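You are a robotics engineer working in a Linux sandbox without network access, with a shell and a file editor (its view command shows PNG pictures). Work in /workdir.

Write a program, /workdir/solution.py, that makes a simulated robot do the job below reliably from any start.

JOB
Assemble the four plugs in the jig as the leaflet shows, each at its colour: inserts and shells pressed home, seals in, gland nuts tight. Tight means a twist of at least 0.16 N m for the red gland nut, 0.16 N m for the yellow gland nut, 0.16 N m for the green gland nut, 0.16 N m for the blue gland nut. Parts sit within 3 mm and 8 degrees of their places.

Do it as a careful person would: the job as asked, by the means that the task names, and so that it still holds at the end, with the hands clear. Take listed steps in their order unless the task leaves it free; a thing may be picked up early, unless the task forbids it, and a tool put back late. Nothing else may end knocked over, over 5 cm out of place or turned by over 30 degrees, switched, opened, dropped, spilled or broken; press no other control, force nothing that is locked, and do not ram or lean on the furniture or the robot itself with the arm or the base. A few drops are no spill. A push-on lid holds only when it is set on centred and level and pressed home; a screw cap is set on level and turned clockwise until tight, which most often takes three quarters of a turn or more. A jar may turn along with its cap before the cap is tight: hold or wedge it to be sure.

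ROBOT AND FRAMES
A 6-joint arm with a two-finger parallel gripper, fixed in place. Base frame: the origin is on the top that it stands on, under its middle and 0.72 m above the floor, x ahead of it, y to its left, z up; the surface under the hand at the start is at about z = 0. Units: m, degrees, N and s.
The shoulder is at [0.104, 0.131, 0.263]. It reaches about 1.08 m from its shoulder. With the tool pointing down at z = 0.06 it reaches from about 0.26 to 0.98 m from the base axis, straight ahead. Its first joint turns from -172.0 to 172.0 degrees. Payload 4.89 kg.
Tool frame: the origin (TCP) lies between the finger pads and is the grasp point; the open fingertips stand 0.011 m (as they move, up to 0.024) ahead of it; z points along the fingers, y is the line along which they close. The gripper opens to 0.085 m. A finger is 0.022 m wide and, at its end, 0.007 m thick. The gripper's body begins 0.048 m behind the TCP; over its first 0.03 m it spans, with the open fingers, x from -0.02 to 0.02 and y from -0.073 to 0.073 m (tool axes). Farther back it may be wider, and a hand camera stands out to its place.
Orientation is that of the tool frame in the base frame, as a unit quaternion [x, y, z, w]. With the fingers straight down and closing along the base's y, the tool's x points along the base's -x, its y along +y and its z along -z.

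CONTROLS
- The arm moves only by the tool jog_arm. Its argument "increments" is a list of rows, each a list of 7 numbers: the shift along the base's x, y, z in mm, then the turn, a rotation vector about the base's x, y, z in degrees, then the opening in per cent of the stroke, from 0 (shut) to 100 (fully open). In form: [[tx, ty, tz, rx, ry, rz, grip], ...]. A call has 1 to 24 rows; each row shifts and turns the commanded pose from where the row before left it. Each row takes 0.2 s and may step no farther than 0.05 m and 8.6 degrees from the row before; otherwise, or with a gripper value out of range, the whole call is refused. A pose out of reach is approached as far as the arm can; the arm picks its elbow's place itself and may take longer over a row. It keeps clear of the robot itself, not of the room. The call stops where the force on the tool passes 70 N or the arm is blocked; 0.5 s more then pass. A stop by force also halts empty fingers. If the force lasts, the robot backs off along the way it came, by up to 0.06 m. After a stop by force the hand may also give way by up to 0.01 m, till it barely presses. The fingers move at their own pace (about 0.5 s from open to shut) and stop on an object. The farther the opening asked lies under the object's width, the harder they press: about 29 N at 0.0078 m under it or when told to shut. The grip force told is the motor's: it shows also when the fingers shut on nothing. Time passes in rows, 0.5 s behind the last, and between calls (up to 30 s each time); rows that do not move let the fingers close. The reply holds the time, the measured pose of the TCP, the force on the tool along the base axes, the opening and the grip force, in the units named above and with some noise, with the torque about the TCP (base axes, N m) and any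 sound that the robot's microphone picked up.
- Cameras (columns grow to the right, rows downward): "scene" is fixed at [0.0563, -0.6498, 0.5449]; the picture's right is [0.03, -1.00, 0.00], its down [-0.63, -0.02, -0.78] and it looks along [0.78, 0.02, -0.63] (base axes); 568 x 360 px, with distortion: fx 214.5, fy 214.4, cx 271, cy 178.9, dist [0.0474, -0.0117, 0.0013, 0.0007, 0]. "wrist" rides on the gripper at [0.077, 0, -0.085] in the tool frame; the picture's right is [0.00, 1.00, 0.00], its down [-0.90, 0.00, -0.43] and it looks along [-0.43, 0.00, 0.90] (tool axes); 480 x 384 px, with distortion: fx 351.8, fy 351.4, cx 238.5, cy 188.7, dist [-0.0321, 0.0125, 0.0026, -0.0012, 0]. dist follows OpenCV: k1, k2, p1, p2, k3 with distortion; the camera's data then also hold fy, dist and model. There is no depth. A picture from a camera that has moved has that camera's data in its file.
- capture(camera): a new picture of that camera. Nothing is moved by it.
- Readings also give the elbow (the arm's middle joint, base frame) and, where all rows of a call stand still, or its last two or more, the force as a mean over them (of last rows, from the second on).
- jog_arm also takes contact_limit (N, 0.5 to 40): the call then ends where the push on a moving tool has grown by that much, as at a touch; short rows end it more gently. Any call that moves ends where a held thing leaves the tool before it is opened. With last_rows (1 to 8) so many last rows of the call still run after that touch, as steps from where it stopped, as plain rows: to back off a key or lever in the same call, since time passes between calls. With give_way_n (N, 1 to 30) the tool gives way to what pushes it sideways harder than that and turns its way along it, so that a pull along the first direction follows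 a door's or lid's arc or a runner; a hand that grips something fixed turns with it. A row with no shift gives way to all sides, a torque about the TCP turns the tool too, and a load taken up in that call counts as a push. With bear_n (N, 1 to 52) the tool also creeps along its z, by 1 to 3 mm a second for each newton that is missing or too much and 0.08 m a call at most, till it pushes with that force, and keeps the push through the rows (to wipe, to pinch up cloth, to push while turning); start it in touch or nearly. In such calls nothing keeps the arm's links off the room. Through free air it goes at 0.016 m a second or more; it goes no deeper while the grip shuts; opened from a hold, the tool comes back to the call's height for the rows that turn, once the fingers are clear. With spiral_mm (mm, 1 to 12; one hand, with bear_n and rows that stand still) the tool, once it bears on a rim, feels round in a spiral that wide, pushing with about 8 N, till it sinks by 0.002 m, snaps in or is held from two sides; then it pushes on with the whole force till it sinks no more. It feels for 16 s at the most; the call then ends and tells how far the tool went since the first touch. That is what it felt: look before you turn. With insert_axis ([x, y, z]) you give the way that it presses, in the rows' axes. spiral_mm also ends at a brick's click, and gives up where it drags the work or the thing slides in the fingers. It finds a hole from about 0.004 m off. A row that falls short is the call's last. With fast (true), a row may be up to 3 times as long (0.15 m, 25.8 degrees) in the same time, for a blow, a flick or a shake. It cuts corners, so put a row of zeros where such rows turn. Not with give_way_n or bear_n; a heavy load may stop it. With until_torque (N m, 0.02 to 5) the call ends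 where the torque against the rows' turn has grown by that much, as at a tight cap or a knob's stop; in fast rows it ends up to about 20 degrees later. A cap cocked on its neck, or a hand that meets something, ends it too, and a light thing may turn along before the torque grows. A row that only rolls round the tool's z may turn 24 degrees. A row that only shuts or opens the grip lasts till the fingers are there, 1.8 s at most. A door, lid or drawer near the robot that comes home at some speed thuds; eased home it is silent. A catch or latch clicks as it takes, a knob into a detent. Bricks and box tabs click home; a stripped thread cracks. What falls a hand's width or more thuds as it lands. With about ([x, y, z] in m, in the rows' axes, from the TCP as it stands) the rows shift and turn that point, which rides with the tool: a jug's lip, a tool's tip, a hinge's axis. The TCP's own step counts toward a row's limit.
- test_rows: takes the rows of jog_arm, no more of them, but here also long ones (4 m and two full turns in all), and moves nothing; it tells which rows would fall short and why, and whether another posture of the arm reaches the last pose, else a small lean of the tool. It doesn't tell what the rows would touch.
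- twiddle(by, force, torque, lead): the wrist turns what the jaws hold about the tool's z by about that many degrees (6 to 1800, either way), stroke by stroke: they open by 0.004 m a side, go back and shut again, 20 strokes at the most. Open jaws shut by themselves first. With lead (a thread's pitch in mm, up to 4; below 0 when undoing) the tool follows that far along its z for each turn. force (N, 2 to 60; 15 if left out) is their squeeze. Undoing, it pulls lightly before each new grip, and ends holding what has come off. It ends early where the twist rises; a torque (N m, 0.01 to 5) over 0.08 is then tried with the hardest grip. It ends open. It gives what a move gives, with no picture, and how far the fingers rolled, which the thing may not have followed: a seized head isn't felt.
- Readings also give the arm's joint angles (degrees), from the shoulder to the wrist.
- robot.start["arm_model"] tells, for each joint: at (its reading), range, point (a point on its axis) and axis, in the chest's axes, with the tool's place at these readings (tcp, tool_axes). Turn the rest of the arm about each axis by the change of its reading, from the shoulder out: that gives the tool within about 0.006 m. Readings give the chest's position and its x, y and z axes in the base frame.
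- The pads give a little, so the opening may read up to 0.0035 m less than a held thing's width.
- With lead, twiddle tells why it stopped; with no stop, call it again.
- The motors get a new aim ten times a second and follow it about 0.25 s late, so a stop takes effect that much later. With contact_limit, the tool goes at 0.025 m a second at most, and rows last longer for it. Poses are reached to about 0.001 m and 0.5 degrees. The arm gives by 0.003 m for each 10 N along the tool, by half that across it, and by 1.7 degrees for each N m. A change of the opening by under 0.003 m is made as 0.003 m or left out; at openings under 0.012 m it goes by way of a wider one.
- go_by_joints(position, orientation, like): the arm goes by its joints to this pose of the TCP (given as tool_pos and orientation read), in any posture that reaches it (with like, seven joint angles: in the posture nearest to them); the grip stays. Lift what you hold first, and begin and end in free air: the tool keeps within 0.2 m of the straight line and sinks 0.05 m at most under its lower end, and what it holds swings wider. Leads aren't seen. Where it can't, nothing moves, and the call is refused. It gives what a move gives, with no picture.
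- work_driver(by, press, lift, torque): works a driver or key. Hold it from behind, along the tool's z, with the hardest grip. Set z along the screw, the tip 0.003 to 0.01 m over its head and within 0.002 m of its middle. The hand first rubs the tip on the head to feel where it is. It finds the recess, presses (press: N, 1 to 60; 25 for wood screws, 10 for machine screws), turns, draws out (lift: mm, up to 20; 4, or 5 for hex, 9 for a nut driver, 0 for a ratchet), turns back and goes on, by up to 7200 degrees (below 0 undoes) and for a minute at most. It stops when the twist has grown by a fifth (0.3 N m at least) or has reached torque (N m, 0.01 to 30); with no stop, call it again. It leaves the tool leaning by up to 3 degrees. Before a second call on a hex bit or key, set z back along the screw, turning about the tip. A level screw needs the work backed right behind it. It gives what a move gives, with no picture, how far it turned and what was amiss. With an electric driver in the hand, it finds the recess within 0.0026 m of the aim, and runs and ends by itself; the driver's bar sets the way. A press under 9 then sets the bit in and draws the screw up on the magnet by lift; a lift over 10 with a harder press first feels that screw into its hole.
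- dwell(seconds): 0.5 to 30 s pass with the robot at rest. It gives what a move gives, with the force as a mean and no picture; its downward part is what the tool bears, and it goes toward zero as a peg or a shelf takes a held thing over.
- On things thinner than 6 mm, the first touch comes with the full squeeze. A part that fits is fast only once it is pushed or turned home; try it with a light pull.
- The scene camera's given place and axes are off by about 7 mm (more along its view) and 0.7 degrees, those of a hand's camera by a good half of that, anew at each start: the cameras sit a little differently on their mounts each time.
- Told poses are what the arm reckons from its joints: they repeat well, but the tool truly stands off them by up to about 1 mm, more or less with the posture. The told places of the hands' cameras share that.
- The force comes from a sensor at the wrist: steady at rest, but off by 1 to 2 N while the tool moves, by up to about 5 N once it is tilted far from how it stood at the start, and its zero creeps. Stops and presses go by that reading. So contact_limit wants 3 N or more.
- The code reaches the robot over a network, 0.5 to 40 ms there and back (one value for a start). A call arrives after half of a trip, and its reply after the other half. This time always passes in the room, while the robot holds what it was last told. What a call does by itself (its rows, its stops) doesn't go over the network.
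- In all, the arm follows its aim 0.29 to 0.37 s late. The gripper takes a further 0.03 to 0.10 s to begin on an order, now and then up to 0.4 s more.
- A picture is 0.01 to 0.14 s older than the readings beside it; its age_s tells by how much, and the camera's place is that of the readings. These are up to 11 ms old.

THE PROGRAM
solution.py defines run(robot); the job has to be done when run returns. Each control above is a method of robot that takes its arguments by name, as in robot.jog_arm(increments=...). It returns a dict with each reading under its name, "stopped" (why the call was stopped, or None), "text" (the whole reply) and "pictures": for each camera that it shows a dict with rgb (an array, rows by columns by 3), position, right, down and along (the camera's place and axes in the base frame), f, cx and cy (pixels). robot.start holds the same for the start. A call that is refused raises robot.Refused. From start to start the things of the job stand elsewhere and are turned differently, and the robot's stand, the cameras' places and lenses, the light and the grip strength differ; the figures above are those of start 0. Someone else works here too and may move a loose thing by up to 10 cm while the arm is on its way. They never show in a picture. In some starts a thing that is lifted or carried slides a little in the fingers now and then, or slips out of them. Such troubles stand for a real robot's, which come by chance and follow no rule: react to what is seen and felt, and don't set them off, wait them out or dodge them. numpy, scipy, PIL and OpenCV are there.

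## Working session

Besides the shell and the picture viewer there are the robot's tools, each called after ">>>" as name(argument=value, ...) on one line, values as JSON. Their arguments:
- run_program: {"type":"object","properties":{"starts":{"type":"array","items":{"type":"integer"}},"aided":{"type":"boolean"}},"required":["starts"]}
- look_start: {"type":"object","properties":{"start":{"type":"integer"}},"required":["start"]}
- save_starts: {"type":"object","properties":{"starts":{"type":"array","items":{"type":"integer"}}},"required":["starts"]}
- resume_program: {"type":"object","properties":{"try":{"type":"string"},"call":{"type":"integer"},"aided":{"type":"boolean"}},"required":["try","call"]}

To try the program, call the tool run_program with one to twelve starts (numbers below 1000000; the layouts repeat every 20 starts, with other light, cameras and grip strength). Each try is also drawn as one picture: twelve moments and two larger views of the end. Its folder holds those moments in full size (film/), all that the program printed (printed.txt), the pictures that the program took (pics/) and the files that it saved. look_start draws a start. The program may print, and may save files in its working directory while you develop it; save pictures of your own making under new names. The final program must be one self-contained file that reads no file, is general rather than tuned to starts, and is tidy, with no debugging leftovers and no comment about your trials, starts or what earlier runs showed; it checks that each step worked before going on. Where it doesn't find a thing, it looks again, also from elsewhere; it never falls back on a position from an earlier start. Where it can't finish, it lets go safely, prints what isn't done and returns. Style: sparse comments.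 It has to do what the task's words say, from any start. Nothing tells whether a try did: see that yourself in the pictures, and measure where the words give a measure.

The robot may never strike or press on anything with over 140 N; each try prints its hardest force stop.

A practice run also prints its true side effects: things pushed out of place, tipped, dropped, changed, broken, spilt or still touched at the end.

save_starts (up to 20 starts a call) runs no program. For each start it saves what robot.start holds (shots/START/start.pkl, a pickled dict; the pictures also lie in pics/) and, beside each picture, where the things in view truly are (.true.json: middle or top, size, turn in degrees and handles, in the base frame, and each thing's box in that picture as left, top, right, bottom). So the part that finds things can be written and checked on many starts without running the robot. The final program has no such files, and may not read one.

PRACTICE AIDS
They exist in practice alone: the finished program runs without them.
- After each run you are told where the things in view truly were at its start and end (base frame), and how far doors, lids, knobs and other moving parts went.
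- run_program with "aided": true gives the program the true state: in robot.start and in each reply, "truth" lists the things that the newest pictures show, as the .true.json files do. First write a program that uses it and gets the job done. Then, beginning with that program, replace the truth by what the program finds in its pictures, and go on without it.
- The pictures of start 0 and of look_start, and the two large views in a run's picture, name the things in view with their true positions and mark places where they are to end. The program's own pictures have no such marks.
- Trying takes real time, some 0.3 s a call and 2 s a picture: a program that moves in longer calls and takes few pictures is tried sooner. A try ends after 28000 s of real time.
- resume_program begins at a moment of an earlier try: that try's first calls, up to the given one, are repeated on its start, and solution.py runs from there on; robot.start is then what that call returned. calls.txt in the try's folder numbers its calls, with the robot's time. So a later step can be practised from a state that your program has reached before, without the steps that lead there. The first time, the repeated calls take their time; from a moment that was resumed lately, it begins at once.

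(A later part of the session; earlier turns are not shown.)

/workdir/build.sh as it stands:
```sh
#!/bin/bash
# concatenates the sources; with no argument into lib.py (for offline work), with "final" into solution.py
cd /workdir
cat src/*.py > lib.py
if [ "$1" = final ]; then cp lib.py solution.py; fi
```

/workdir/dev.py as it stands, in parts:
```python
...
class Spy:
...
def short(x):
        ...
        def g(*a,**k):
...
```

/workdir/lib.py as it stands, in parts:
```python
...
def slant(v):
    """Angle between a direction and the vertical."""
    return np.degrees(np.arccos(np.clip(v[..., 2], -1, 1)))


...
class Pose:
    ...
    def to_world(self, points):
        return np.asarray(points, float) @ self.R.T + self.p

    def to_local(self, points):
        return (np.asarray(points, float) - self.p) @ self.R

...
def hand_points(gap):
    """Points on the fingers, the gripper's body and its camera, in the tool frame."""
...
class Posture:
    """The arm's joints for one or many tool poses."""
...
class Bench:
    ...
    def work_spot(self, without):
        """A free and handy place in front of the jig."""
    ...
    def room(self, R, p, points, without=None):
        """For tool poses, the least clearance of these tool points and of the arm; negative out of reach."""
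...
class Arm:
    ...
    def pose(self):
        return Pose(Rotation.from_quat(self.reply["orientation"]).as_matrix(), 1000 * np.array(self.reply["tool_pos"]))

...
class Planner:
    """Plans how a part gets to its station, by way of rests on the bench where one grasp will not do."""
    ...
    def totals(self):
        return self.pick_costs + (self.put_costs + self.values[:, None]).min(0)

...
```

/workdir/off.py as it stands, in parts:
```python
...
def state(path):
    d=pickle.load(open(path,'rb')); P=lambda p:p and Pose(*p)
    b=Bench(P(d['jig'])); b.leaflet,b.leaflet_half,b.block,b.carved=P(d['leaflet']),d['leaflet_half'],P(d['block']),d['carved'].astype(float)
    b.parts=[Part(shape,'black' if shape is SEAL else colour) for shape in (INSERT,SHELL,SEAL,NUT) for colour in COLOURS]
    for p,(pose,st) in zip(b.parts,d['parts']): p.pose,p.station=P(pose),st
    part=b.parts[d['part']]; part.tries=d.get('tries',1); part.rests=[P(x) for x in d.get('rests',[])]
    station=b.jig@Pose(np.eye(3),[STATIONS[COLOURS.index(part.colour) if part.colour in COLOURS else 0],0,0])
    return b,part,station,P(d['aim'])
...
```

```bash
cd /workdir && cat src/80_handling.py
```

```text
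# ---------------------------------------------------------------- handling one part

STIFFNESS = 2.7
SAFE_HEIGHT = 55.0
FULL_SQUEEZE = 9.0
# Above its place on the plug: where a part begins to enter, and how far short of it it may stop.
ENTRY = {INSERT: 19.0, SHELL: 22.0, SEAL: 7.5, NUT: 18.3}
SLACK = {INSERT: 4.0, SHELL: 4.0, SEAL: 2.5, NUT: 3.0}
SEARCH = np.r_[[np.zeros(3)], 1.5 * RADIALS[::6], 2.5 * RADIALS[3::6]]


class Handler:
    """Picks a part up, carries it, and sets it down or fits it."""

    def __init__(self, stock):
        self.stock, self.pilot = stock, stock.pilot
        self.arm, self.bench = stock.pilot.arm, stock.bench
        self.width, self.contact = 0.0, np.zeros(3)
        self.full_grip = 30.0

    def way_out(self, tool, part, gap, height):
        """The pose above a grasp from which the hand comes in and to which it takes the part; None if there is no room."""
        lowest = tool.to_world(hand_points(gap))[:, 2].min()
        points = np.r_[hand_points(gap), tool.to_local(part.hull()[::4] + 3 * UP)]
        upward = unit(UP - tool.R[:, 1] * tool.R[2, 1])
        for way in (upward, unit(upward - tool.axis), -tool.axis):
            above = tool.shifted(way * max(height - lowest, 25) / way[2])
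            R, p = stack(straight(tool, above, 6))
            if self.bench.room(R, p, hand_points(gap), part).min() > 1 and from_base(points @ tool.R.T + p[:, None]).min() > 2:
                return above
        return None

    def opening_for(self, tool, part, width):
        room = self.bench.room(tool.R, tool.p, hand_points(width + FINGER_PLAY), part)
        return width + FINGER_PLAY + 2 * np.clip(room - 3, 0, 3)

    def reach(self, part, planner):
        """Brings the open hand over a part; returns the grasp, or None if there is no room for one."""
        arm, pilot = self.arm, self.pilot
        for tool, self.width, self.contact in planner.picks(arm.aim):
            gap = self.opening_for(tool, part, self.width)
            above = self.way_out(tool, part, gap, max(SAFE_HEIGHT, part.hull()[:, 2].max() + 10))
            if above and pilot.go(above, gap) and arm.can_follow(straight(above, tool, 10)):
                return tool
        return None

    def strokes(self, part):
        """Ways to push a part from behind or roll it from above with the shut fingers: (merit, start pose, direction, whether it rolls)."""
        bench, hull, hand = self.bench, part.hull(), hand_points(0)
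        middle, low, top = part.pose.to_world(part.shape.middle) * [1, 1, 0], hull[:, 2].min(), hull[:, 2].max()
        body = np.c_[hull[::3, :2], np.maximum(hull[::3, 2], low + 5)]
        homeward = unit(bench.work_spot(part) - middle)
        for way, rolling in itertools.product(RADIALS, (False, True)):
            if rolling and (abs(way @ part.pose.axis) > 0.4 or abs(part.pose.axis[2]) > 0.6):
                continue
            if bench.clearance(body + way * np.array([8, 20, 35])[:, None, None], part).min() < -0.7:
                continue
            gain = bench.clearance(middle + way * (20 if rolling else 35) + np.outer([low + 5, 45, 80], UP), part).clip(0, 60).mean()
            azimuth, lean, spin = np.r_[grid([0], [0], range(0, 360, 90)), grid(range(0, 360, 45), (25, 45), range(0, 360, 90))].T
            R = rot_z(bearing(way) + azimuth) @ rot_y(lean) @ rot_z(spin) @ TOOL_DOWN
            points = hand @ R.transpose(0, 2, 1)
            lowest = points[..., 2:] < points[..., 2:].min(1, keepdims=True) + 0.1
            p = middle + (top if rolling else low + 4) * UP - (points * lowest).sum(1) / lowest.sum(1)
            if not rolling:
                points += p[:, None]
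                p -= (np.where(points[..., 2] < top + 8, points @ way, -np.inf).max(1, keepdims=True) - (hull @ way).min() + 3) * way
            room = bench.room(R[:, None], p[:, None] + np.outer((0, 15, 30, 45), way), hand, part).min(1)
            merit = gain + 6 * way @ homeward + np.minimum(room, 6) - lean / 8 - effort(self.arm.aim, R, p)
            yield from ((merit[i], Pose(R[i], p[i]), way, rolling) for i in np.argsort(np.where(room > 1, -merit, np.inf))[:2] if room[i] > 1)

    def nudge(self, part):
        """Moves a part that cannot be gripped towards free room."""
        arm = self.arm
        for _, start, way, rolling in sorted(self.strokes(part), key=first, reverse=True)[:14]:
            end = start.shifted((26 if rolling else 45) * way - 0.5 * rolling * UP)
            above, beyond = (self.way_out(pose, part, 0.0, 90) for pose in (start, end))
            if above and beyond and self.pilot.go(above, 0.0) and arm.can_follow([start, end, beyond]):
                arm.line(start.shifted(-3 * rolling * UP), 10, contact_limit=4)
                arm.line(arm.aim.shifted(end.p - start.p), 5, contact_limit=10)
                arm.line(beyond, 15)
                self.stock.put(part, part.pose.shifted((15 if rolling else 36) * way))
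                return
        raise Trouble(f"there is no room to take the {part}")

    def pick(self, part, tool):
        arm, pilot = self.arm, self.pilot
        above, gap = arm.aim, arm.asked_gap
        arrived = arm.line(tool, 10, contact_limit=6) or np.linalg.norm(arm.pose.p - tool.p) < 2
        if arrived:
            arm.set_gap(self.width - FULL_SQUEEZE)
        if not (arrived and self.is_holding()):
            part.failed_grasps.append(tool)
            arm.set_gap(gap)
            arm.line(above, 15)
            raise Trouble(f"the fingers did not close on the {part}" if arrived else f"the fingers met something on the way to the {part}")
        if part.shape is not SEAL:
            self.full_grip = arm.reply["grasp_force"]
        in_hand = arm.pose.inverse() @ part.pose
        square = from_rotvec(np.degrees(np.cross(in_hand.axis, unit(in_hand.axis * [1, 0, 1]))))
        pilot.held, pilot.in_hand = part, Pose(square @ in_hand.R, (self.contact + square @ (in_hand.p - self.contact)) * [1, 0, 1])
        self.bench.carved[self.bench.round_about(part)] = 0
        self.stock.put(part, None)
        if not arm.line(above, 12):
            raise Trouble(f"could not lift the {part}")

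    def is_holding(self):
        return self.width - 3 < self.arm.gap < self.width + 2 and self.arm.reply["grasp_force"] > 8

    def check_hold(self):
        """Looks at the part in the fingers; tells how far it has slid."""
        part, before = self.pilot.held, self.pilot.in_hand
        if not self.is_holding():
            raise Trouble(f"the {part} slipped out")
        view = self.arm.picture(mask_fingers=False)
        tool, shape = view.tool, part.shape

        def fitted(pose, freedom):
            pose = fit_edges(shape, pose, [view], freedom, tool.R, 1.0)
            if shape is INSERT:
                pose = fit_edges(shape, pose, [view], [0, 0, 0, 0, 0, 4], pose.R, 1.0, shape.solids[1:])
            return likeness(shape, part.colour, pose, [view]), pose

        results = [fitted(tool @ before, [0.3, 0.15, 0.5, 0, 0.5, 0])]
        if results[0][0] < SURE or np.linalg.norm(tool.to_local(results[0][1].p) - before.p) > 0.8:
            # One picture cannot tell the depth of so small a thing as the seal, so that is only followed along the fingers.
            play = float(shape is not SEAL)
            shifts = grid(np.arange(-6, 7) * play, [0], np.arange(-8, 11)) @ tool.R.T
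            for swing_by in np.unique(np.array([0, -8, 8, -16, 16, -26, 26]) * play):
                R = rot_y(swing_by)
                pose = tool @ Pose(R @ before.R, self.contact + R @ (before.p - self.contact))
                quality, pose = fitted(slide(shape, part.colour, pose, [view], shifts), [2 * play, 0.15, 3, 0, 5 * play, 0])
                results.append((quality - 0.03, pose))
        quality, pose = max(results, key=first)
        if quality < (0.3 if shape is SEAL else 0.45):
            raise Trouble(f"cannot tell how the {part} sits in the fingers")
        self.pilot.in_hand = tool.inverse() @ pose
        return np.abs(self.pilot.in_hand.to_world(shape.hull) - before.to_world(shape.hull)).max()

    def carry(self, planner):
        """Brings the part over its next place; returns that place and whether it is the station."""
        arm, pilot, part = self.arm, self.pilot, self.pilot.held
        self.check_hold()
        for _ in range(4):
            for place, is_home in planner.puts(arm.aim, pilot.in_hand, self.width):
                tool = self.tool_for(place)
                drop = place.to_world(part.shape.hull)[:, 2].min()
                above = tool.shifted((ENTRY[part.shape] + 12 if is_home else SAFE_HEIGHT - drop) * UP)
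                if pilot.go(above) and arm.can_follow(straight(above, tool, 10)):
                    break
            else:
                raise Trouble(f"found no place for the {part}")
            if self.check_hold() < 2:
                return place, is_home
        raise Trouble(f"the {part} keeps sliding in the fingers")

    def tool_for(self, place):
        """The tool's pose that puts the held part there; nearly upright counts as upright."""
        tool = place @ self.pilot.in_hand.inverse()
        if slant(-tool.axis) < 1.5:
            R = rot_z(bearing(tool.R[:, 1]) - 90) @ TOOL_DOWN
            tool = Pose(R, place.p - R @ self.pilot.in_hand.p)
        return tool

    def let_go(self, lift):
        arm, pilot, part = self.arm, self.pilot, self.pilot.held
        pose = arm.pose @ pilot.in_hand
        arm.set_gap(self.opening_for(arm.aim, part, self.width))
        pilot.held = None
        self.stock.put(part, pose)
        arm.line(arm.aim.shifted(lift * unit(UP - arm.aim.R[:, 1] * arm.aim.R[2, 1])), 15)

    def set_down(self, place):
        arm = self.arm
        tool = self.tool_for(place)
        if arm.line(tool.shifted(12 * UP), 10, contact_limit=6):
            arm.line(tool.shifted(-3 * UP), 2, contact_limit=3)
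        self.let_go(SAFE_HEIGHT)

    def put_away(self):
        """Sets the held part down on a free spot, however it sits in the fingers."""
        arm, pilot = self.arm, self.pilot
        spot, points = self.bench.work_spot(pilot.held), pilot.outline(arm.gap)
        for R in [arm.aim.R, *(rot_z(np.arange(0, 360, 90)) @ TOOL_DOWN)]:
            lowest = (points @ R.T)[:, 2].min()
            if pilot.go(Pose(R, spot - R @ pilot.in_hand.p * [1, 1, 0] + (30 - lowest) * UP)):
                break
        arm.lift(-5 - arm.aim.to_world(points)[:, 2].min(), 10, contact_limit=4)
        self.let_go(SAFE_HEIGHT)

    def give_way(self, rest, push, pivot=None):
        """One step towards bearing down with this force and none sideways; with a pivot, none about that either."""
        arm = self.arm
        aim, load = arm.aim, arm.load - rest
        side = np.linalg.norm(load[:2])
        down = np.clip((push - load[2]) / STIFFNESS, -2, 2.2 * ramp(side - 0.3 * load[2], 5, 1.5))
        aim = aim.shifted(np.r_[unit(load[:2]) * min(side / 4, 0.6) * ramp(side, 0.5, 1), -down])
        if pivot is not None:
            twist = load[3] - np.cross(pivot - aim.p, load[:3])[2] / 1000
            R = rot_z(0.6 * np.sign(twist) * ramp(abs(twist), 0.025, 0.08))
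            aim = Pose(R @ aim.R, pivot + R @ (aim.p - pivot))
        return arm.follow([aim])

    def push(self, rest, force, on_slope=False):
        """Presses straight down till a snap is heard, the force is reached or the fingers slide; then eases off."""
        arm = self.arm
        start, height, snaps = arm.aim, arm.pose.p[2], arm.snaps
        for _ in range(14):
            if on_slope:
                # Asking for a little less than the slope has wedged the fingers to would make them open and shut again.
                arm.asked_gap = arm.gap
            if (arm.snaps > snaps and not arm.popped) or (arm.load - rest)[2] > force or arm.pose.p[2] < height - 4:
                break
            self.give_way(rest, force + 2)
        arm.follow([Pose(start.R, np.r_[start.p[:2], arm.aim.p[2] + max((arm.load - rest)[2] - 1, 0) / STIFFNESS])] * 2)

    def feed(self, rest, floor):
        """Works the held part down till it stalls; tells whether that is at this height of the tool."""
        arm, shape = self.arm, self.pilot.held.shape
        lowest, stalled = arm.pose.p[2], 0
        while self.is_holding() and lowest > floor - 1.5 and stalled < (2 if lowest < floor + SLACK[shape] else 8):
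            self.give_way(rest, 4 if shape is NUT else 7, (arm.aim @ self.pilot.in_hand).p if shape is INSERT else None)
            lowest, stalled = (arm.pose.p[2], 0) if arm.pose.p[2] < lowest - 0.3 else (lowest, stalled + 1)
        return lowest < floor + SLACK[shape]

    def fit(self, place):
        """Lowers the held part onto its plug, and pushes it home where the grasp allows."""
        arm, part = self.arm, self.pilot.held
        shape, tool = part.shape, self.tool_for(place)
        foot = self.pilot.in_hand.to_world(-shape.half_height * UP)
        entry = ENTRY[shape] - (place.p[2] - self.bench.jig.p[2] - HOME_HEIGHT[shape])
        for offset in SEARCH:
            arm.line(tool.shifted(offset + (entry + 9) * UP), 10)
            for height in (6.5, 4.5, 3):
                arm.steer(foot, tool.to_world(foot) + offset + (entry + height) * UP)
            rest = arm.load
            arm.lift(-entry - 3, 3, contact_limit=4)
            if self.feed(rest, tool.p[2]) or not self.is_holding():
                break
            arm.lift(tool.p[2] + entry + 3 - arm.pose.p[2], 4)
        else:
            arm.lift(10)
            raise Trouble(f"the {part} does not go in")
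        if self.is_holding():
            firm = shape is SHELL or (shape is INSERT and slant(-tool.axis) < 25 and self.width < INSERT.width - 2)
            self.push(rest, 26 if firm else 0)

    def press(self, part, force):
        """Presses on a part with the shut fingertips; tells how far its top then stands above its place."""
        arm = self.arm
        spins = bearing(self.bench.jig.R[:, 0]) + np.arange(0, 360, 180 if part.shape is INSERT else 30)
        R = rot_z(spins) @ TOOL_DOWN
        touch = part.centre + (part.shape.half_height + fingertip(0)) * UP
        if not any(self.pilot.go(Pose(R[i], touch + 25 * UP), 0.0) for i in np.argsort(effort(arm.aim, R, touch))):
            raise Trouble(f"found no way to press the {part}")
        arm.set_gap(0.0)
        rest, above = arm.load, arm.aim
        if not arm.lift(-30, 3, contact_limit=4):
            self.push(rest, force if arm.pose.p[2] < touch[2] + 10 else 8)
        height = arm.pose.p[2] - touch[2]
        arm.line(above, 15)
        return height


# ---------------------------------------------------------------- screwing a nut on

PITCH, STROKE = 2.0, 165.0
NUT_GAP, SHOULDER_GAP, RUNNING_GRIP = 38.0, 30.0, 19.0
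SEATED, TIGHT, WANTED_TWIST = 0.1, 0.19, 0.28


class Wrench:
    """Turns a nut that sits on its plug, in strokes of the last joint."""

    def __init__(self, handler, nut):
        self.handler, self.arm, self.nut = handler, handler.arm, nut
        self.rest = self.arm.load
        self.axis = nut.centre[:2]

    def come_in(self):
        arm = self.arm
        p = self.nut.centre + (fingertip(NUT.width) - 5) * UP
        if not self.handler.pilot.go(Pose(rolled(-UP, p, -STROKE), p + 28 * UP), NUT_GAP):
            raise Trouble(f"found no way to the {self.nut}")
        if not arm.lift(-28, 10, contact_limit=5):
            raise Trouble(f"the fingers met something on the way to the {self.nut}")

    def grip(self, force):
        self.arm.set_gap(NUT.width - 7.8 * min(force / self.handler.full_grip, 1.1))
        if abs(self.arm.gap - NUT.width) > 2.5:
            raise Trouble(f"the fingers did not close on the {self.nut}")

    def take_hold(self):
        arm = self.arm
        for _ in range(2):
            arm.steer(np.zeros(3), np.r_[self.axis, arm.pose.p[2]])
        self.rest = arm.load
        self.grip(RUNNING_GRIP)

    def roll(self, degrees, pitch, **options):
        start = self.arm.aim
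        angles = np.linspace(0, degrees, int(np.ceil(abs(degrees) / 20)) + 1)[1:]
        return self.arm.follow([Pose(start.R @ rot_z(angle), start.p - pitch * angle / 360 * UP) for angle in angles], **options)

    def swing_back(self, to):
        self.arm.set_gap(NUT_GAP)
        self.roll(to - self.arm.roll, 0)
        self.take_hold()

    def reseat(self):
        """Pushes the plug back home by its shell's shoulder, with a fingertip on each side of the nut."""
        arm, back = self.arm, self.arm.aim
        arm.set_gap(NUT_GAP)
        arm.steer(np.zeros(3), np.r_[self.axis, arm.pose.p[2]])
        arm.set_gap(SHOULDER_GAP)
        rest, level = arm.load, self.handler.bench.jig.p[2] + HOME_HEIGHT[SHELL] + 4 + fingertip(SHOULDER_GAP)
        arm.lift(level - arm.aim.p[2], 4, contact_limit=4)
        self.handler.push(rest, 26, on_slope=True)
        arm.popped = 0
        arm.set_gap(NUT_GAP + 4)
        arm.line(back, 10)

    def relax(self):
        """Eases the load on the plug, and sees to it if it has popped."""
        if self.arm.popped:
            self.reseat()
            self.take_hold()
        for _ in range(3):
            load = self.arm.load - self.rest
            if np.linalg.norm(load[:2]) > 2 or not -1 < load[2] < 4:
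                self.handler.give_way(self.rest, 1)

    @property
    def twist(self):
        return (self.arm.load - self.rest)[3]

    def run_down(self):
        """Turns till the twist rises; tells whether it did."""
        arm = self.arm
        self.take_hold()
        for _ in range(6):
            places = []
            for _ in range(3):
                self.relax()
                places.append(arm.pose.p[:2])
                if not self.roll(2 * STROKE / 3, PITCH, until_torque=SEATED) or self.twist > SEATED:
                    return True
            self.axis = np.mean(places, 0)
            self.swing_back(-STROKE)
        return False

    def wring(self):
        """Twists the seated nut with a firm grip; returns the twist reached."""
        if self.arm.roll > STROKE - 80:
            self.swing_back(0)
        self.relax()
        self.grip(34)
        twists = [0.0]
        while max(twists) < WANTED_TWIST and self.arm.roll < STROKE and len(twists) < 40 and sum(twist > TIGHT for twist in twists) < 8:
            self.roll(4 if max(twists) < 0.12 else 2, PITCH)
            twists.append(self.twist)
        return max(twists)

    def tighten(self, in_doubt):
        """Returns the twist reached. Where it is in doubt that the shell is home, that is seen to first."""
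        self.come_in()
        if in_doubt or self.arm.popped:
            self.reseat()
        twist = self.wring() if self.run_down() else 0.0
        self.arm.set_gap(NUT_GAP)
        self.arm.lift(28, 10)
        return twist
```

```bash
cd /workdir && cat src/90_job.py; cat dev_main.py; cat dev.py; cat tmp/plans.py
```

```text
# ---------------------------------------------------------------- the job

STEPS = (INSERT, SHELL, SEAL, NUT)
LOOKOUTS = (-75, -50, -25, 0, 25, 50)


def lookout(heading):
    """A pose close to the arm's base, clear of the bench's furnishings, from which the hand's camera looks outwards."""
    return Pose(rot_z(heading), SHOULDER * [1, 1, 0]) @ Pose(rot_y(-15) @ TOOL_DOWN, [340, 0, 290])


class Job:
    def __init__(self, robot):
        self.arm = Arm(robot)
        self.pilot = self.bench = self.stock = self.handler = None
        self.stations, self.levels = {}, [-0.4]
        self.done = {colour: 0 for colour in COLOURS}
        self.mishaps = (Trouble, robot.Refused, ValueError, cv2.error)

    def jig_guesses(self):
        """Draws the hand in and looks round; yields sure finds at once, doubtful ones last."""
        arm, doubtful = self.arm, []
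        start = np.clip(bearing(arm.aim.p - SHOULDER), LOOKOUTS[0] + 5, LOOKOUTS[-1])
        arm.follow(swing(arm.aim, Pose(rolled(-UP, lookout(start).p, arm.roll), lookout(start).p)))
        for heading in sorted(LOOKOUTS, key=lambda heading: abs(heading - start)):
            arm.follow(swing(arm.aim, lookout(heading)))
            for score, jig in spot_jig(arm.picture(), SHOULDER + 600 * rot_z(heading)[:, 0], 450, 5)[:1]:
                if score > 0.72:
                    yield jig
                if score > 0.35:
                    doubtful.append((score, heading, jig))
        for _, heading, jig in sorted(doubtful, key=first, reverse=True):
            arm.follow(swing(arm.aim, lookout(heading)))
            yield jig

    def measure_jig(self, jig):
        """Looks at the jig from all round; that also tells how the hand's camera truly sits."""
        arm = self.arm
        self.pilot = Pilot(arm, Bench(jig))
        view = self.pilot.look(jig.p, 330, azimuth=bearing(jig.R[:, 1]))
        found = spot_jig(view, jig.p, 300, 3) if view else []
        if not found:
            raise Trouble("the jig is not there")
        jig = self.pilot.bench.jig = found[0][1]
        arm.bench_tint = view.bench_tint
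        views, heading = [view], bearing(-arm.aim.R[:, 0]) + arm.roll
        for roll, slant_wanted in [(-135, 22), (-80, 42), (-45, 22), (45, 22), (90, 42), (135, 22)][::-1 if arm.roll > 0 else 1]:
            views += filter(None, [self.pilot.look(jig.p, 270, slant_wanted, heading - roll)])
        jig, arm.mount = calibrate(views, jig, arm.mount)
        return jig, views

    def get_ready(self):
        for guess in self.jig_guesses():
            try:
                jig, views = self.measure_jig(guess)
                break
            except self.mishaps as trouble:
                print(f"Looking for the jig again: {trouble}.")
        else:
            raise Trouble("the jig was not found")
        self.bench = self.pilot.bench = Bench(jig)
        self.bench.carve(views)
        self.stations = {colour: jig @ Pose(np.eye(3), [STATIONS[i], 0, 0]) for colour, i in station_colours(views, jig).items()}
        self.stock = Stock(self.pilot)
        self.handler = Handler(self.stock)
        self.attempt(self.stock.take, views)

    def count_as_on(self, part, colour, R):
        part.station = colour
        self.stock.put(part, Pose(R, self.stations[colour].p + HOME_HEIGHT[part.shape] * UP))

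    def choose(self, shape, colour):
        """The part that goes on a plug next, or is on it already."""
        stock = self.stock
        fitting = [part for part in stock.parts if part.shape is shape and part.colour in (colour, "black") and part.station in (None, colour)]
        if set(stock.missing()) - stock.unfound or all(part.pose is None for part in fitting):
            stock.take()
        found = [part for part in fitting if part.pose is not None]
        if not found:
            # It may have slipped onto its plug; whether it has is felt next.
            self.count_as_on(fitting[0], colour, self.stations[colour].R)
            return fitting[0]
        return min(found, key=lambda part: (part.station is None, part.tries, np.linalg.norm(part.centre - self.stations[colour].p)))

    def move_on(self, part, colour):
        """Takes a part one stage nearer to its plug; tells whether it snapped home there."""
        handler = self.handler
        self.stock.locate(part)
        if self.bench.is_wedged(part):
            raise Trouble(f"the {part} is wedged in the block")
        planner = Planner(self.bench, part, self.stations[colour])
        grasp = handler.reach(part, planner)
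        if grasp is None:
            part.failed_grasps.clear()
            handler.nudge(part)
            return False
        if self.stock.has_moved(part, self.arm.picture()):
            raise Trouble(f"the {part} has moved")
        handler.pick(part, grasp)
        place, is_home = handler.carry(planner)
        if not is_home:
            part.rests.append(place)
            handler.set_down(place)
            return False
        snaps = self.arm.snaps
        handler.fit(place)
        handler.let_go(ENTRY[part.shape] + 15)
        self.count_as_on(part, colour, place.R)
        return self.arm.snaps == snaps + 1 and not self.arm.popped and part.shape in (INSERT, SHELL)

    def feel(self, part, force, highest):
        """Presses on a part of a plug; returns how far above its place it stands, going by the parts that were felt to be home."""
        level = self.handler.press(part, force)
        height = level - np.median(self.levels)
        if abs(height) < 1.5:
            self.levels.append(level)
        if not -2.2 < height < highest:
            part.station = None
            self.stock.put(part, None)
            raise Trouble(f"the {part} does not sit on its plug")
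        return height

    def take_off(self, part, height):
        """Lifts a part that sits askew off its plug, for a fresh start."""
        self.stock.put(part, part.pose.shifted(height * UP))
        planner, part.station = Planner(self.bench, part, self.stations[part.station]), None
        grasp = self.handler.reach(part, planner)
        if grasp is not None:
            self.handler.pick(part, grasp)

    def fasten(self, nut):
        arm, height, home, in_doubt = self.arm, RISES[NUT][0], nut.pose, False
        for _ in range(5):
            self.stock.put(nut, home.shifted(height * UP))
            twist = self.attempt(Wrench(self.handler, nut).tighten, in_doubt) or 0.0
            self.stock.put(nut, home)
            snaps = arm.snaps
            height = self.feel(nut, 32 if twist > TIGHT else 8, 11)
            in_doubt = twist <= TIGHT or height > 1.4
            if not in_doubt and arm.snaps == snaps and not arm.popped:
                return
        raise Trouble(f"the {nut} does not come tight")

    def install(self, shape, colour):
        part, snapped = self.choose(shape, colour), False
        part.tries += 1
        for _ in range(5):
            if part.station is None:
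                snapped = self.move_on(part, colour)
        if part.station is None:
            raise Trouble(f"could not bring the {part} to its plug")
        if shape is NUT:
            self.fasten(part)
        elif not snapped:
            height = self.feel(part, 12 if shape is SEAL else 32, 25)
            if height > 1.5:
                self.take_off(part, height)
                raise Trouble(f"the {part} did not go home")
        self.done[colour] += 1

    def attempt(self, step, *arguments):
        try:
            return step(*arguments)
        except self.mishaps as trouble:
            print(f"Trouble: {trouble}.")
            self.recover()
            return None

    def recover(self):
        """Gets the hand empty and into free air."""
        arm, pilot = self.arm, self.pilot
        for _ in range(3):
            if pilot.held and self.handler.is_holding():
                arm.lift(15, 10, contact_limit=10)
                with contextlib.suppress(*self.mishaps):
                    self.handler.put_away()
        pilot.held = None
        arm.set_gap(min(arm.gap + 8, FULL_GAP))
        lowest = arm.aim.to_world(hand_points(arm.gap))[:, 2].min()
        arm.lift(max(110 - lowest, 1), 10, contact_limit=12)

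    def assemble(self):
        self.get_ready()
        for stage, shape in enumerate(STEPS):
            for colour in list(np.repeat(COLOURS, 2)) * 4:
                if self.done[colour] == stage:
                    self.attempt(self.install, shape, colour)
        self.arm.lift(60, 10, contact_limit=12)
        self.pilot.look(self.bench.jig.p + 50 * UP, 330, 8, bearing(self.bench.jig.R[:, 1]))


def run(robot):
    job = Job(robot)
    try:
        job.assemble()
    except job.mishaps as trouble:
        print(f"Stopped: {trouble}.")
    for colour, count in job.done.items():
        print(f"{colour} plug:", "not done: " + ", ".join(shape.name for shape in STEPS[count:]) if count < len(STEPS) else "assembled")
import sys; sys.path.insert(0,'/workdir')
import lib
from lib import *
from dev import *
def run(robot):
    t0=time.time(); spy=Spy(robot); watch(lib,spy); import os; int(os.getcwd().split('start')[-1])>=2000 and drops(lib,spy)
    lib.print=lambda *a:(say('PRINT',*a),'not done' in str(a) and print(*a))
    try: lib.run(spy)
    except Exception: say(traceback.format_exc()); print(traceback.format_exc()[-600:])
    say('real',time.time()-t0,'cpu',time.process_time()); print('real',round(time.time()-t0),'cpu',round(time.process_time()),'calls',spy.n)
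"""Development wrapper: logs what the program does."""
import sys,pickle,time,traceback
import numpy as np
np.set_printoptions(precision=1,suppress=True,linewidth=170)
LOG=None
def say(*a):
    global LOG
    if LOG is None: LOG=open('log.txt','w')
    print(*a,file=LOG,flush=True)
class Spy:
    def __init__(s,robot):
        s.r=robot; s.start=robot.start; s.Refused=robot.Refused; s.last=robot.start; s.n=0; s.f=open('shots.pkl','wb'); s.tag=''; s.t0=time.time(); s.truth=robot.start.get('truth')
    def __getattr__(s,name):
        def call(**k):
            s.n+=1
            try: r=getattr(s.r,name)(**k)
            except s.Refused as e: say(s.n,name,'REFUSED',e); raise
            if name=='capture':
                s.truth=r.get('truth',s.truth)
                pickle.dump(dict(n=s.n,tag=s.tag,pictures=r['pictures'],truth=r.get('truth'),**{q:s.last[q] for q in('tool_pos','orientation','opening')}),s.f); s.f.flush()
                say(s.n,'capture',s.tag)
            elif name=='test_rows':
                if 'would fall short' in r: say(s.n,'test_rows short:',str(r['would fall short'])[:200])
            else:
                s.last=r
                std=('time','tool_pos','orientation','force','wrist_torque','opening','grasp_force','joint angles','elbow','joints allow','chest','mean force')
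                ex=' / '.join(l for l in r['text'].split('\n') if not l.startswith(std))
                say(s.n,f"t={r['time']:.0f}",name[:3],len(k.get('increments',[])),{a:b for a,b in k.items() if a not in('increments','like','position','orientation')} or '',np.array(r['tool_pos'])*1000,'F',r['force'],'T',r['wrist_torque'],'gap',round(r['opening']*1000,1),r['grasp_force'],'j6',r['joint angles'][-1],ex[:250])
            return r
        return call
def load(path):
    out=[]
    with open(path,'rb') as f:
        while True:
            try: out.append(pickle.load(f))
            except EOFError: return out
def short(x):
    import lib
    if isinstance(x,lib.Pose):
        return f"<{x.p[0]:.1f} {x.p[1]:.1f} {x.p[2]:.1f} tilt {lib.slant(x.axis):.1f} x@{lib.bearing(x.R[:,0]):.0f}>"
    if isinstance(x,(float,np.floating)): return f"{x:.2f}"
    if isinstance(x,(lib.Part,str,bool,np.bool_,int)) or x is None: return str(x)
    if isinstance(x,lib.Shape): return x.name
    if isinstance(x,tuple): return '('+', '.join(short(y) for y in x)+')'
    return '.'
def watch(lib,spy):
    """Logs entry and exit of the main steps."""
    import cv2,os
    def wrap(owner,name,after=None):
        f=getattr(owner,name,None)
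        if f is None: return
        def g(*a,**k):
            spy.tag=name; say('>>',name,*[short(x) for x in a[1:]],'call',spy.n)
            try: r=f(*a,**k)
            except lib.Trouble as e:
                say('!!',name,e)
                if name in('carry',) and 'no place' in str(e): dump(a[0])
                raise
            except Exception:
                say('!!! EXC',name,traceback.format_exc()[-500:]); raise
            finally:
                if after:
                    try: after(*a)
                    except Exception as e: say('   (watch failed)',repr(e))
            if name=='reach' and (r is None or (lib.slant(a[1].pose.axis)>30 and a[1].rests)): dump(a[0],a[1])
            if r is not None and short(r)!='.': say('<<',name,short(r))
            return r
        setattr(owner,name,g)
    def dump(h,part=None):
        b=h.bench; P=lambda p:p and (p.R,p.p)
        pickle.dump(dict(leaflet=P(b.leaflet),leaflet_half=b.leaflet_half,jig=P(b.jig),block=P(b.block),carved=b.carved.astype('f2'),parts=[(P(p.pose),p.station) for p in b.parts],part=b.parts.index(part or h.pilot.held),aim=P(h.arm.aim),in_hand=P(h.pilot.in_hand),width=h.width,rests=[P(x) for x in (part or h.pilot.held).rests],tries=(part or h.pilot.held).tries),open(f'state_{spy.n}.pkl','wb')); say('== dumped',spy.n)
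    def truth_of(part,pose):
        key={'gland nut':'nut'}.get(part.shape.name,part.shape.name)
        ts=[t for t in spy.truth or [] if t['name'].endswith(key) and (key=='seal' or t['name'].startswith(part.colour))]
        if not ts or pose is None: return ''
        t=min(ts,key=lambda t:np.linalg.norm(np.array(t['centre'])*1000-pose.p))
        return f"err {pose.p-np.array(t['centre'])*1000} true tilt {t['tilt']}"+(f" dyaw {lib.wrap(lib.bearing(pose.R[:,0])-t['yaw'],180):.1f}" if key=='insert' and t['tilt']<10 else '')
    picture=lib.Arm.picture
    def keep(a,*x,**k): a.last_view=picture(a,*x,**k); return a.last_view
    lib.Arm.picture=keep
    def ready(j): P=lambda p:(p.R,p.p); pickle.dump(dict(jig=P(j.bench.jig),mount=P(j.arm.mount),told=P(j.arm.told_mount)),open('meta2.pkl','wb')); say('== leaflet',j.bench.frame.to_local(j.bench.leaflet.p),j.bench.leaflet_half)
    wrap(lib.Job,'get_ready',ready)
    def located(s,part): say('== located',part,short(part.pose),truth_of(part,part.pose))
    def held(s):
        v=s.arm.last_view; part=s.pilot.held; h=s.pilot.in_hand; pose=v.tool@h
        say('== in hand',h.p,f'lean {np.degrees(np.arctan2(h.axis[0],-h.axis[2])):.1f}',round(float(lib.likeness(part.shape,part.colour,pose,[v])),2),truth_of(part,pose))
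        im=np.ascontiguousarray(np.clip(v.rgb[:,:,::-1]*1.2,0,255).astype(np.uint8))
        for p in v.project(pose.to_world(part.shape.edges(pose.to_local(v.camera.p))[0])): cv2.circle(im,(int(p[0]*16),int(p[1]*16)),10,(255,255,255),-1,cv2.LINE_AA,4)
        cv2.imwrite(f'hold_{spy.n:04d}.jpg',im)
    def taken(s,*a):
        for p in s.parts:
            if p.pose is None or lib.slant(p.pose.axis)>10: say('== stock',p,short(p.pose))
    wrap(lib.Stock,'locate',located); wrap(lib.Stock,'take',taken); wrap(lib.Handler,'check_hold',held)
    def moved(s,part,view): say('== hover',part,round(float(lib.likeness(part.shape,part.colour,part.pose,s.masked([view],part))),2),truth_of(part,part.pose))
    wrap(lib.Stock,'has_moved',moved)
    for n in('reach','nudge','pick','carry','set_down','fit','feed','press','let_go','push','put_away'): wrap(lib.Handler,n)
    for n in('plan','twist_out','free') if hasattr(lib,'Corkscrew') else (): wrap(lib.Corkscrew,n)
    for n in('tighten','run_down','wring','reseat'): wrap(lib.Wrench,n)
    for n in('move_on','recover','install','fasten','take_off'): wrap(lib.Job,n)
def drops(lib,spy,count=5,shapes=None):
    """Practice only: lets some parts fall on the way, to rehearse finding and righting them."""
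    rng=np.random.default_rng(int(abs(sum(spy.start['pictures']['scene']['rgb'][::7,::7].ravel().tolist())))%100000)
    names=[(s,c) for s in shapes or ('insert','shell','seal','gland nut') for c in lib.COLOURS]
    todo=[names[i] for i in rng.permutation(len(names))[:count]]; say('== to drop',todo)
    go=lib.Pilot.go
    def dropping(s,goal,gap=None):
        part=s.held
        key=part and next((k for k in todo if k[0]==part.shape.name and part.colour in(k[1],'black')),None)
        if not key or spy.tag=='put_away': return go(s,goal,gap)
        todo.remove(key); arm=s.arm
        way=s.way_to(goal,arm.gap) or []
        if way: arm.follow(way[:max(1,int(len(way)*rng.uniform(0.05,0.7)))])
        if rng.random()<0.7:
            for _ in range(10):
                R=lib.turn(lib.rot_z(rng.uniform(0,360))[:,0],rng.uniform(25,55))@arm.aim.R
                if go(s,lib.Pose(R,np.r_[arm.aim.p[:2],max(arm.aim.p[2],85)])): break
        say('== DROP',part,arm.aim.p); arm.set_gap(arm.gap+14)
        raise lib.Trouble('practice drop')
    lib.Pilot.go=dropping
from off import *
import time
class FakeArm: pass
def test(path):
    b,part,station,aim=state(path); part.rests=[]; steps=[]; t0=time.time()
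    if part.pose is None: return
    h=Handler.__new__(Handler); h.bench=b; h.arm=FakeArm(); h.arm.aim=aim; head=f'{path[9:-4]} {part} {slant(part.pose.axis):.0f}'
    for k in range(6):
        pl=Planner(b,part,station)
        r=next((r for r in pl.picks(aim) if h.way_out(r[0],part,h.opening_for(r[0],part,r[1]),max(55,part.hull()[:,2].max()+10))),None)
        if r is None:
            o=[x for x in sorted(h.strokes(part),key=first,reverse=True)[:14] if h.way_out(x[1],part,0,90) and h.way_out(x[1].shifted(x[2]*(26 if x[3] else 45)),part,0,90)]
            if not o: steps.append('STUCK'); break
            _,s,way,roll=o[0]; steps.append(f'{"roll" if roll else "push"}({bearing(way@b.frame.R):.0f},lean {slant(-s.axis):.0f})'); part.pose=part.pose.shifted((15 if roll else 36)*way); b.changed(); continue
        tool,w,c=r; inh=tool.inverse()@part.pose
        place,home=next(pl.puts(tool,inh,w))
        steps.append('HOME' if home else f"[{slant(-tool.axis):.0f}->{slant(place.axis):.0f} tool {slant(-(place@inh.inverse()).axis):.0f}]")
        if home: break
        part.rests.append(place); t=round(float(slant(place.axis))); f=RESTING_TILTS[part.shape][t]
        R=turn(np.cross(UP,place.axis),f-t)@place.R if f!=t else place.R
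        part.pose=Pose(R,np.r_[place.p[:2],-(part.shape.hull@R.T)[:,2].min()]); b.changed()
    print(head,*steps,f'{time.time()-t0:.0f}s',flush=True)
L=sys.argv[2:]
for s in L[int(sys.argv[1])::2]:
    r,n=s.split(':'); test(f'runs/055_start{r}/state_{n}.pkl')
```

```bash
cd /workdir && cat off.py | head -80; cat tmp/maps.py; ls runs/055_start*/state_* | head -80
```

```text
"""Offline helpers: rebuild views from a logged try."""
import sys; sys.path.insert(0,'/workdir')
from lib import *
from dev import *
import glob
class Fake:
    def __init__(s,start): s.start=start
    def capture(s,camera): return s.cur
def replay(run,tags=None):
    meta=pickle.load(open(run+'/meta.pkl','rb')); S=load(run+'/shots.pkl')
    f=Fake(S[0]); arm=Arm(f); arm.told_mount=Pose(*meta['told']); arm.mount=Pose(*meta['mount']); V=[]
    for i,r in enumerate(S):
        if i and tags and not tags(r): continue
        f.cur=r; arm.reply=r; v=arm.picture(); v.tag=r['tag']; v.n=r['n']; v.truth=r['truth']; v.gap=arm.gap
        if i==0: arm.bench_tint=v.bench_tint
        V.append(v)
    return meta,V
DATA=[d for d in sorted(glob.glob('/workdir/runs/01[345]_start*')) if glob.glob(d+'/meta.pkl')]
SH={'insert':INSERT,'shell':SHELL,'nut':NUT,'seal':SEAL}
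def shape_of(name): return SH[name.split()[-1]]
def draw(shape,pose,v,size=56,out=280):
    c=v.project(pose.p); s=v.K[0,0]/np.linalg.norm(pose.p-v.camera.p); k=out/(size*s)
    M=np.array([[k,0,out/2-k*c[0]],[0,k,out/2-k*c[1]]]); im=cv2.warpAffine(np.clip(v.rgb[:,:,::-1]*1.25,0,255).astype(np.uint8),M,(out,out),flags=cv2.INTER_CUBIC)
    P,_=shape.edges(pose.to_local(v.camera.p))
    for q in v.project(pose.to_world(P))@M[:,:2].T+M[:,2]: cv2.circle(im,(int(q[0]*16),int(q[1]*16)),14,(255,255,255),-1,cv2.LINE_AA,4)
    return im
def sheet(ims,cols,path='/workdir/tmp/a.png'):
    ims=list(ims); ims+=[ims[0]*0]*(-len(ims)%cols); cv2.imwrite(path,np.vstack([np.hstack(ims[i:i+cols]) for i in range(0,len(ims),cols)]))
def shots(run):
    with open(run+'/shots.pkl','rb') as f:
        while True:
            try: yield pickle.load(f)
            except EOFError: return
def replay2(run,want):
    """Views of a full try (recalibrated); want(shot) picks them."""
    cal=[]; f=None
    def make(r):
        f.cur=r; arm.reply=r; v=arm.picture(mask_fingers=r['tag']!='check_hold'); v.tag=r['tag']; v.n=r['n']; v.truth=r['truth']; v.gap=arm.gap; return v
    for r in shots(run):
        if 'wrist' not in r['pictures']: continue
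        if f is None: f=Fake(r); arm=Arm(f)
        if r['tag']=='':
            cal.append(make(r)); arm.bench_tint=cal[0].bench_tint; continue
        if cal:
            jig=Pose(*pickle.load(open([d for d in DATA if int(d.split('start')[1])==int(run.split('start')[1])%20][0]+'/meta.pkl','rb'))['jig'])
            jig,arm.mount=calibrate(cal,jig,arm.mount); cal=None
        if want(r): v=make(r); v.jig=jig; yield v
def replay3(run,want):
    """Views of a try with its saved calibration."""
    m=pickle.load(open(run+'/meta2.pkl','rb')); f=None
    for r in shots(run):
        if 'wrist' not in r['pictures']: continue
        first_=f is None
        if first_: f=Fake(r); arm=Arm(f); arm.told_mount=Pose(*m['told']); arm.mount=Pose(*m['mount'])
        if first_ or want(r):
            f.cur=r; arm.reply=r; v=arm.picture(mask_fingers=r['tag']!='check_hold'); v.tag=r['tag']; v.n=r['n']; v.truth=r['truth']; v.gap=arm.gap; v.jig=Pose(*m['jig'])
            if first_: arm.bench_tint=v.bench_tint
            if want(r): yield v
import json,warnings
def from_pics(run,jig):
    """Views of an unaided try by picture number, recalibrated."""
    fs={int(f.split('/')[-1].split('_')[0]):f for f in glob.glob(run+'/pics/*_wrist.json')}
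    def raw(n,tint=None):
        d=json.load(open(fs[n])); d['rgb']=cv2.imread(fs[n][:-5]+'.png')[:,:,::-1]; v=View(d,told_camera(d),tint); v.tool=v.camera; v.n=n; return v
    ns=sorted(fs)[1:14]; V=[raw(n) for n in ns]; V=[v for v in V if np.linalg.norm(v.camera.p-jig.p)<400 and v.camera.axis@unit(jig.p-v.camera.p)>0.98]
    tint=V[0].bench_tint; V=[raw(v.n,tint) for v in V]
    jig,mount=calibrate(V,jig,Pose(np.eye(3),np.zeros(3)))
    def get(n): v=raw(n,tint); v.camera=v.tool@mount; return v
    return get,sorted(fs)
def state(path):
    d=pickle.load(open(path,'rb')); P=lambda p:p and Pose(*p)
    b=Bench(P(d['jig'])); b.leaflet,b.leaflet_half,b.block,b.carved=P(d['leaflet']),d['leaflet_half'],P(d['block']),d['carved'].astype(float)
    b.parts=[Part(shape,'black' if shape is SEAL else colour) for shape in (INSERT,SHELL,SEAL,NUT) for colour in COLOURS]
    for p,(pose,st) in zip(b.parts,d['parts']): p.pose,p.station=P(pose),st
    part=b.parts[d['part']]; part.tries=d.get('tries',1); part.rests=[P(x) for x in d.get('rests',[])]
    station=b.jig@Pose(np.eye(3),[STATIONS[COLOURS.index(part.colour) if part.colour in COLOURS else 0],0,0])
    return b,part,station,P(d['aim'])
def bench_map(b,part,k=2.5):
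    h=b.heights(None); im=cv2.applyColorMap((np.sqrt(np.clip(h,0,280)/280)*255).astype(np.uint8),cv2.COLORMAP_VIRIDIS)
    for p,c in((part.centre,(0,0,255)),(b.work_spot(part),(255,255,255)),(SHOULDER,(0,255,255))):
from off import *
ims=[]
for s in sys.argv[1:]:
    r,n=s.split(':'); b,part,_,_=state(f'runs/{r}/state_{n}.pkl'); im=np.ascontiguousarray(bench_map(b,part)); cv2.putText(im,s[9:],(5,20),0,0.6,(255,255,255),2); ims.append(im)
sheet(ims,3,'tmp/m.png')
runs/055_start2000/state_1004.pkl
runs/055_start2000/state_1032.pkl
runs/055_start2000/state_1056.pkl
runs/055_start2000/state_1081.pkl
runs/055_start2000/state_1108.pkl
runs/055_start2000/state_1131.pkl
runs/055_start2000/state_1155.pkl
runs/055_start2000/state_1179.pkl
runs/055_start2000/state_1202.pkl
runs/055_start2000/state_1227.pkl
runs/055_start2000/state_1251.pkl
runs/055_start2000/state_1274.pkl
runs/055_start2000/state_1299.pkl
runs/055_start2000/state_1323.pkl
runs/055_start2000/state_1349.pkl
runs/055_start2000/state_1372.pkl
runs/055_start2000/state_1396.pkl
runs/055_start2000/state_1420.pkl
runs/055_start2000/state_1444.pkl
runs/055_start2000/state_1469.pkl
runs/055_start2000/state_1493.pkl
runs/055_start2000/state_1516.pkl
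runs/055_start2000/state_1539.pkl
runs/055_start2000/state_1562.pkl
runs/055_start2000/state_1587.pkl
runs/055_start2000/state_1615.pkl
runs/055_start2000/state_1639.pkl
runs/055_start2000/state_1662.pkl
runs/055_start2000/state_1686.pkl
runs/055_start2000/state_1712.pkl
runs/055_start2000/state_1735.pkl
runs/055_start2000/state_1759.pkl
runs/055_start2000/state_1782.pkl
runs/055_start2000/state_1805.pkl
runs/055_start2000/state_1830.pkl
runs/055_start2000/state_1853.pkl
runs/055_start2000/state_1876.pkl
runs/055_start2000/state_1900.pkl
runs/055_start2000/state_1923.pkl
runs/055_start2000/state_1949.pkl
runs/055_start2000/state_1974.pkl
runs/055_start2000/state_2002.pkl
runs/055_start2000/state_2025.pkl
runs/055_start2000/state_2048.pkl
runs/055_start2000/state_335.pkl
runs/055_start2000/state_358.pkl
runs/055_start2000/state_381.pkl
runs/055_start2000/state_405.pkl
runs/055_start2000/state_499.pkl
runs/055_start2000/state_522.pkl
runs/055_start2000/state_546.pkl
runs/055_start2000/state_569.pkl
runs/055_start2000/state_706.pkl
runs/055_start2000/state_729.pkl
runs/055_start2000/state_753.pkl
runs/055_start2000/state_776.pkl
runs/055_start2000/state_799.pkl
runs/055_start2000/state_825.pkl
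runs/055_start2000/state_845.pkl
runs/055_start2000/state_863.pkl
runs/055_start2000/state_887.pkl
runs/055_start2000/state_910.pkl
runs/055_start2000/state_933.pkl
runs/055_start2000/state_956.pkl
runs/055_start2000/state_981.pkl
runs/055_start2001/state_1006.pkl
runs/055_start2001/state_1066.pkl
runs/055_start2001/state_1231.pkl
runs/055_start2001/state_1245.pkl
runs/055_start2001/state_1259.pkl
runs/055_start2001/state_1300.pkl
runs/055_start2001/state_1323.pkl
runs/055_start2001/state_1346.pkl
runs/055_start2001/state_139.pkl
runs/055_start2001/state_1450.pkl
runs/055_start2001/state_1465.pkl
runs/055_start2001/state_1480.pkl
runs/055_start2001/state_1495.pkl
runs/055_start2001/state_162.pkl
runs/055_start2001/state_292.pkl
```

```bash
cd /workdir && ./build.sh && cat > tmp/diag.py <<'E'
from off import *
import time
for s in sys.argv[1:]:
    r,n=s.split(':'); b,part,station,aim=state(f'runs/055_start{r}/state_{n}.pkl'); part.rests=[]
    t=time.time(); pl=Planner(b,part,station); g=pl.grasps
    print(s,part,short(part.pose),'jigframe',b.frame.to_local(part.centre),'axis',part.pose.axis,'picks',np.isfinite(pl.pick_costs).sum(),'totals',np.isfinite(pl.totals()).sum(),'spot',b.work_spot(part),time.time()-t)
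    ok=np.isfinite(pl.pick_costs)
    lean=slant(-g.R[:,:,2]); print(' leans pickable',np.unique(lean[ok].round()))
    on=(pl.put_costs+pl.values[:,None]).min(0); print(' leans onward',np.unique(lean[np.isfinite(on)].round()))
    R=part.pose.R@g.R; p=part.pose.to_world(g.p); tilt=slant(-R[:,:,2]); inc=np.abs(90-slant(R[:,:,1])); c=(tilt<72)&(inc<26)&np.isfinite(on)
    po=Posture(R[c],p[c]); print(' cand',c.sum(),'in reach',po.in_reach.sum(),'room',np.sort(b.room(R[c],p[c],hand_points(43.4),part))[::-1][:12])
    for l,t_,i,ir,ro,h in sorted(zip(lean[c],tilt[c],inc[c],po.in_reach,b.room(R[c],p[c],hand_points(43.4),part),po.heading))[:14]: print('   ',round(l),round(t_),round(i),ir,round(ro,1),round(h))
E
python tmp/diag.py 2003:827 2006:687; python tmp/maps.py 055_start2003:827 055_start2006:687
```

```text
2003:827 red shell <170.2 -769.3 20.2 tilt 121.7 x@180> jigframe [199.9 -89.9  20.2] axis [ 0.9 -0.  -0.5] picks 159 totals 0 spot [ 160.2 -769.4    0. ] 11.887891054153442
 leans pickable [ 70.  80.  90. 100. 110. 120. 130. 140. 150. 160. 170. 180.]
 leans onward [ 0. 10. 15. 20. 30. 40. 50. 60. 70. 80.]
 cand 36 in reach 10 room [-1. -1. -1. -1. -1. -1. -1. -1. -9. -9. -9. -9.]
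    50 72 0 False -9.0 -75
    50 72 0 False -9.0 -74
    50 72 0 False -9.0 -75
    50 72 0 False -9.0 -74
    60 62 0 False -9.0 -76
    60 62 0 False -9.0 -76
    60 62 0 False -9.0 -76
    60 62 0 False -9.0 -76
    60 63 13 False -9.0 -77
    60 63 13 False -9.0 -77
    60 63 13 False -9.0 -75
    60 63 13 False -9.0 -75
    60 63 13 False -9.0 -77
    60 63 13 False -9.0 -77
2006:687 red shell <44.1 -502.9 19.1 tilt 122.6 x@-129> jigframe [ -68.3 -215.7   19.1] axis [ 0.4  0.7 -0.5] picks 82 totals 0 spot [ 160.5 -771.     0. ] 12.398307800292969
 leans pickable [100. 110. 120. 130. 140. 150. 160. 170. 180.]
 leans onward [ 0. 10. 15. 20. 30. 40. 50. 60. 70. 80.]
 cand 32 in reach 0 room [-9. -9. -9. -9. -9. -9. -9. -9. -9. -9. -9. -9.]
    60 63 0 False -9.0 -98
    60 63 0 False -9.0 -98
    60 63 0 False -9.0 -98
    60 63 0 False -9.0 -98
    60 64 13 False -9.0 -89
    60 64 13 False -9.0 -88
    60 64 13 False -9.0 -89
    60 64 13 False -9.0 -88
    60 64 13 False -9.0 -110
    60 64 13 False -9.0 -110
    60 64 13 False -9.0 -110
    60 64 13 False -9.0 -110
    60 69 25 False -9.0 -83
    60 69 25 False -9.0 -82
```

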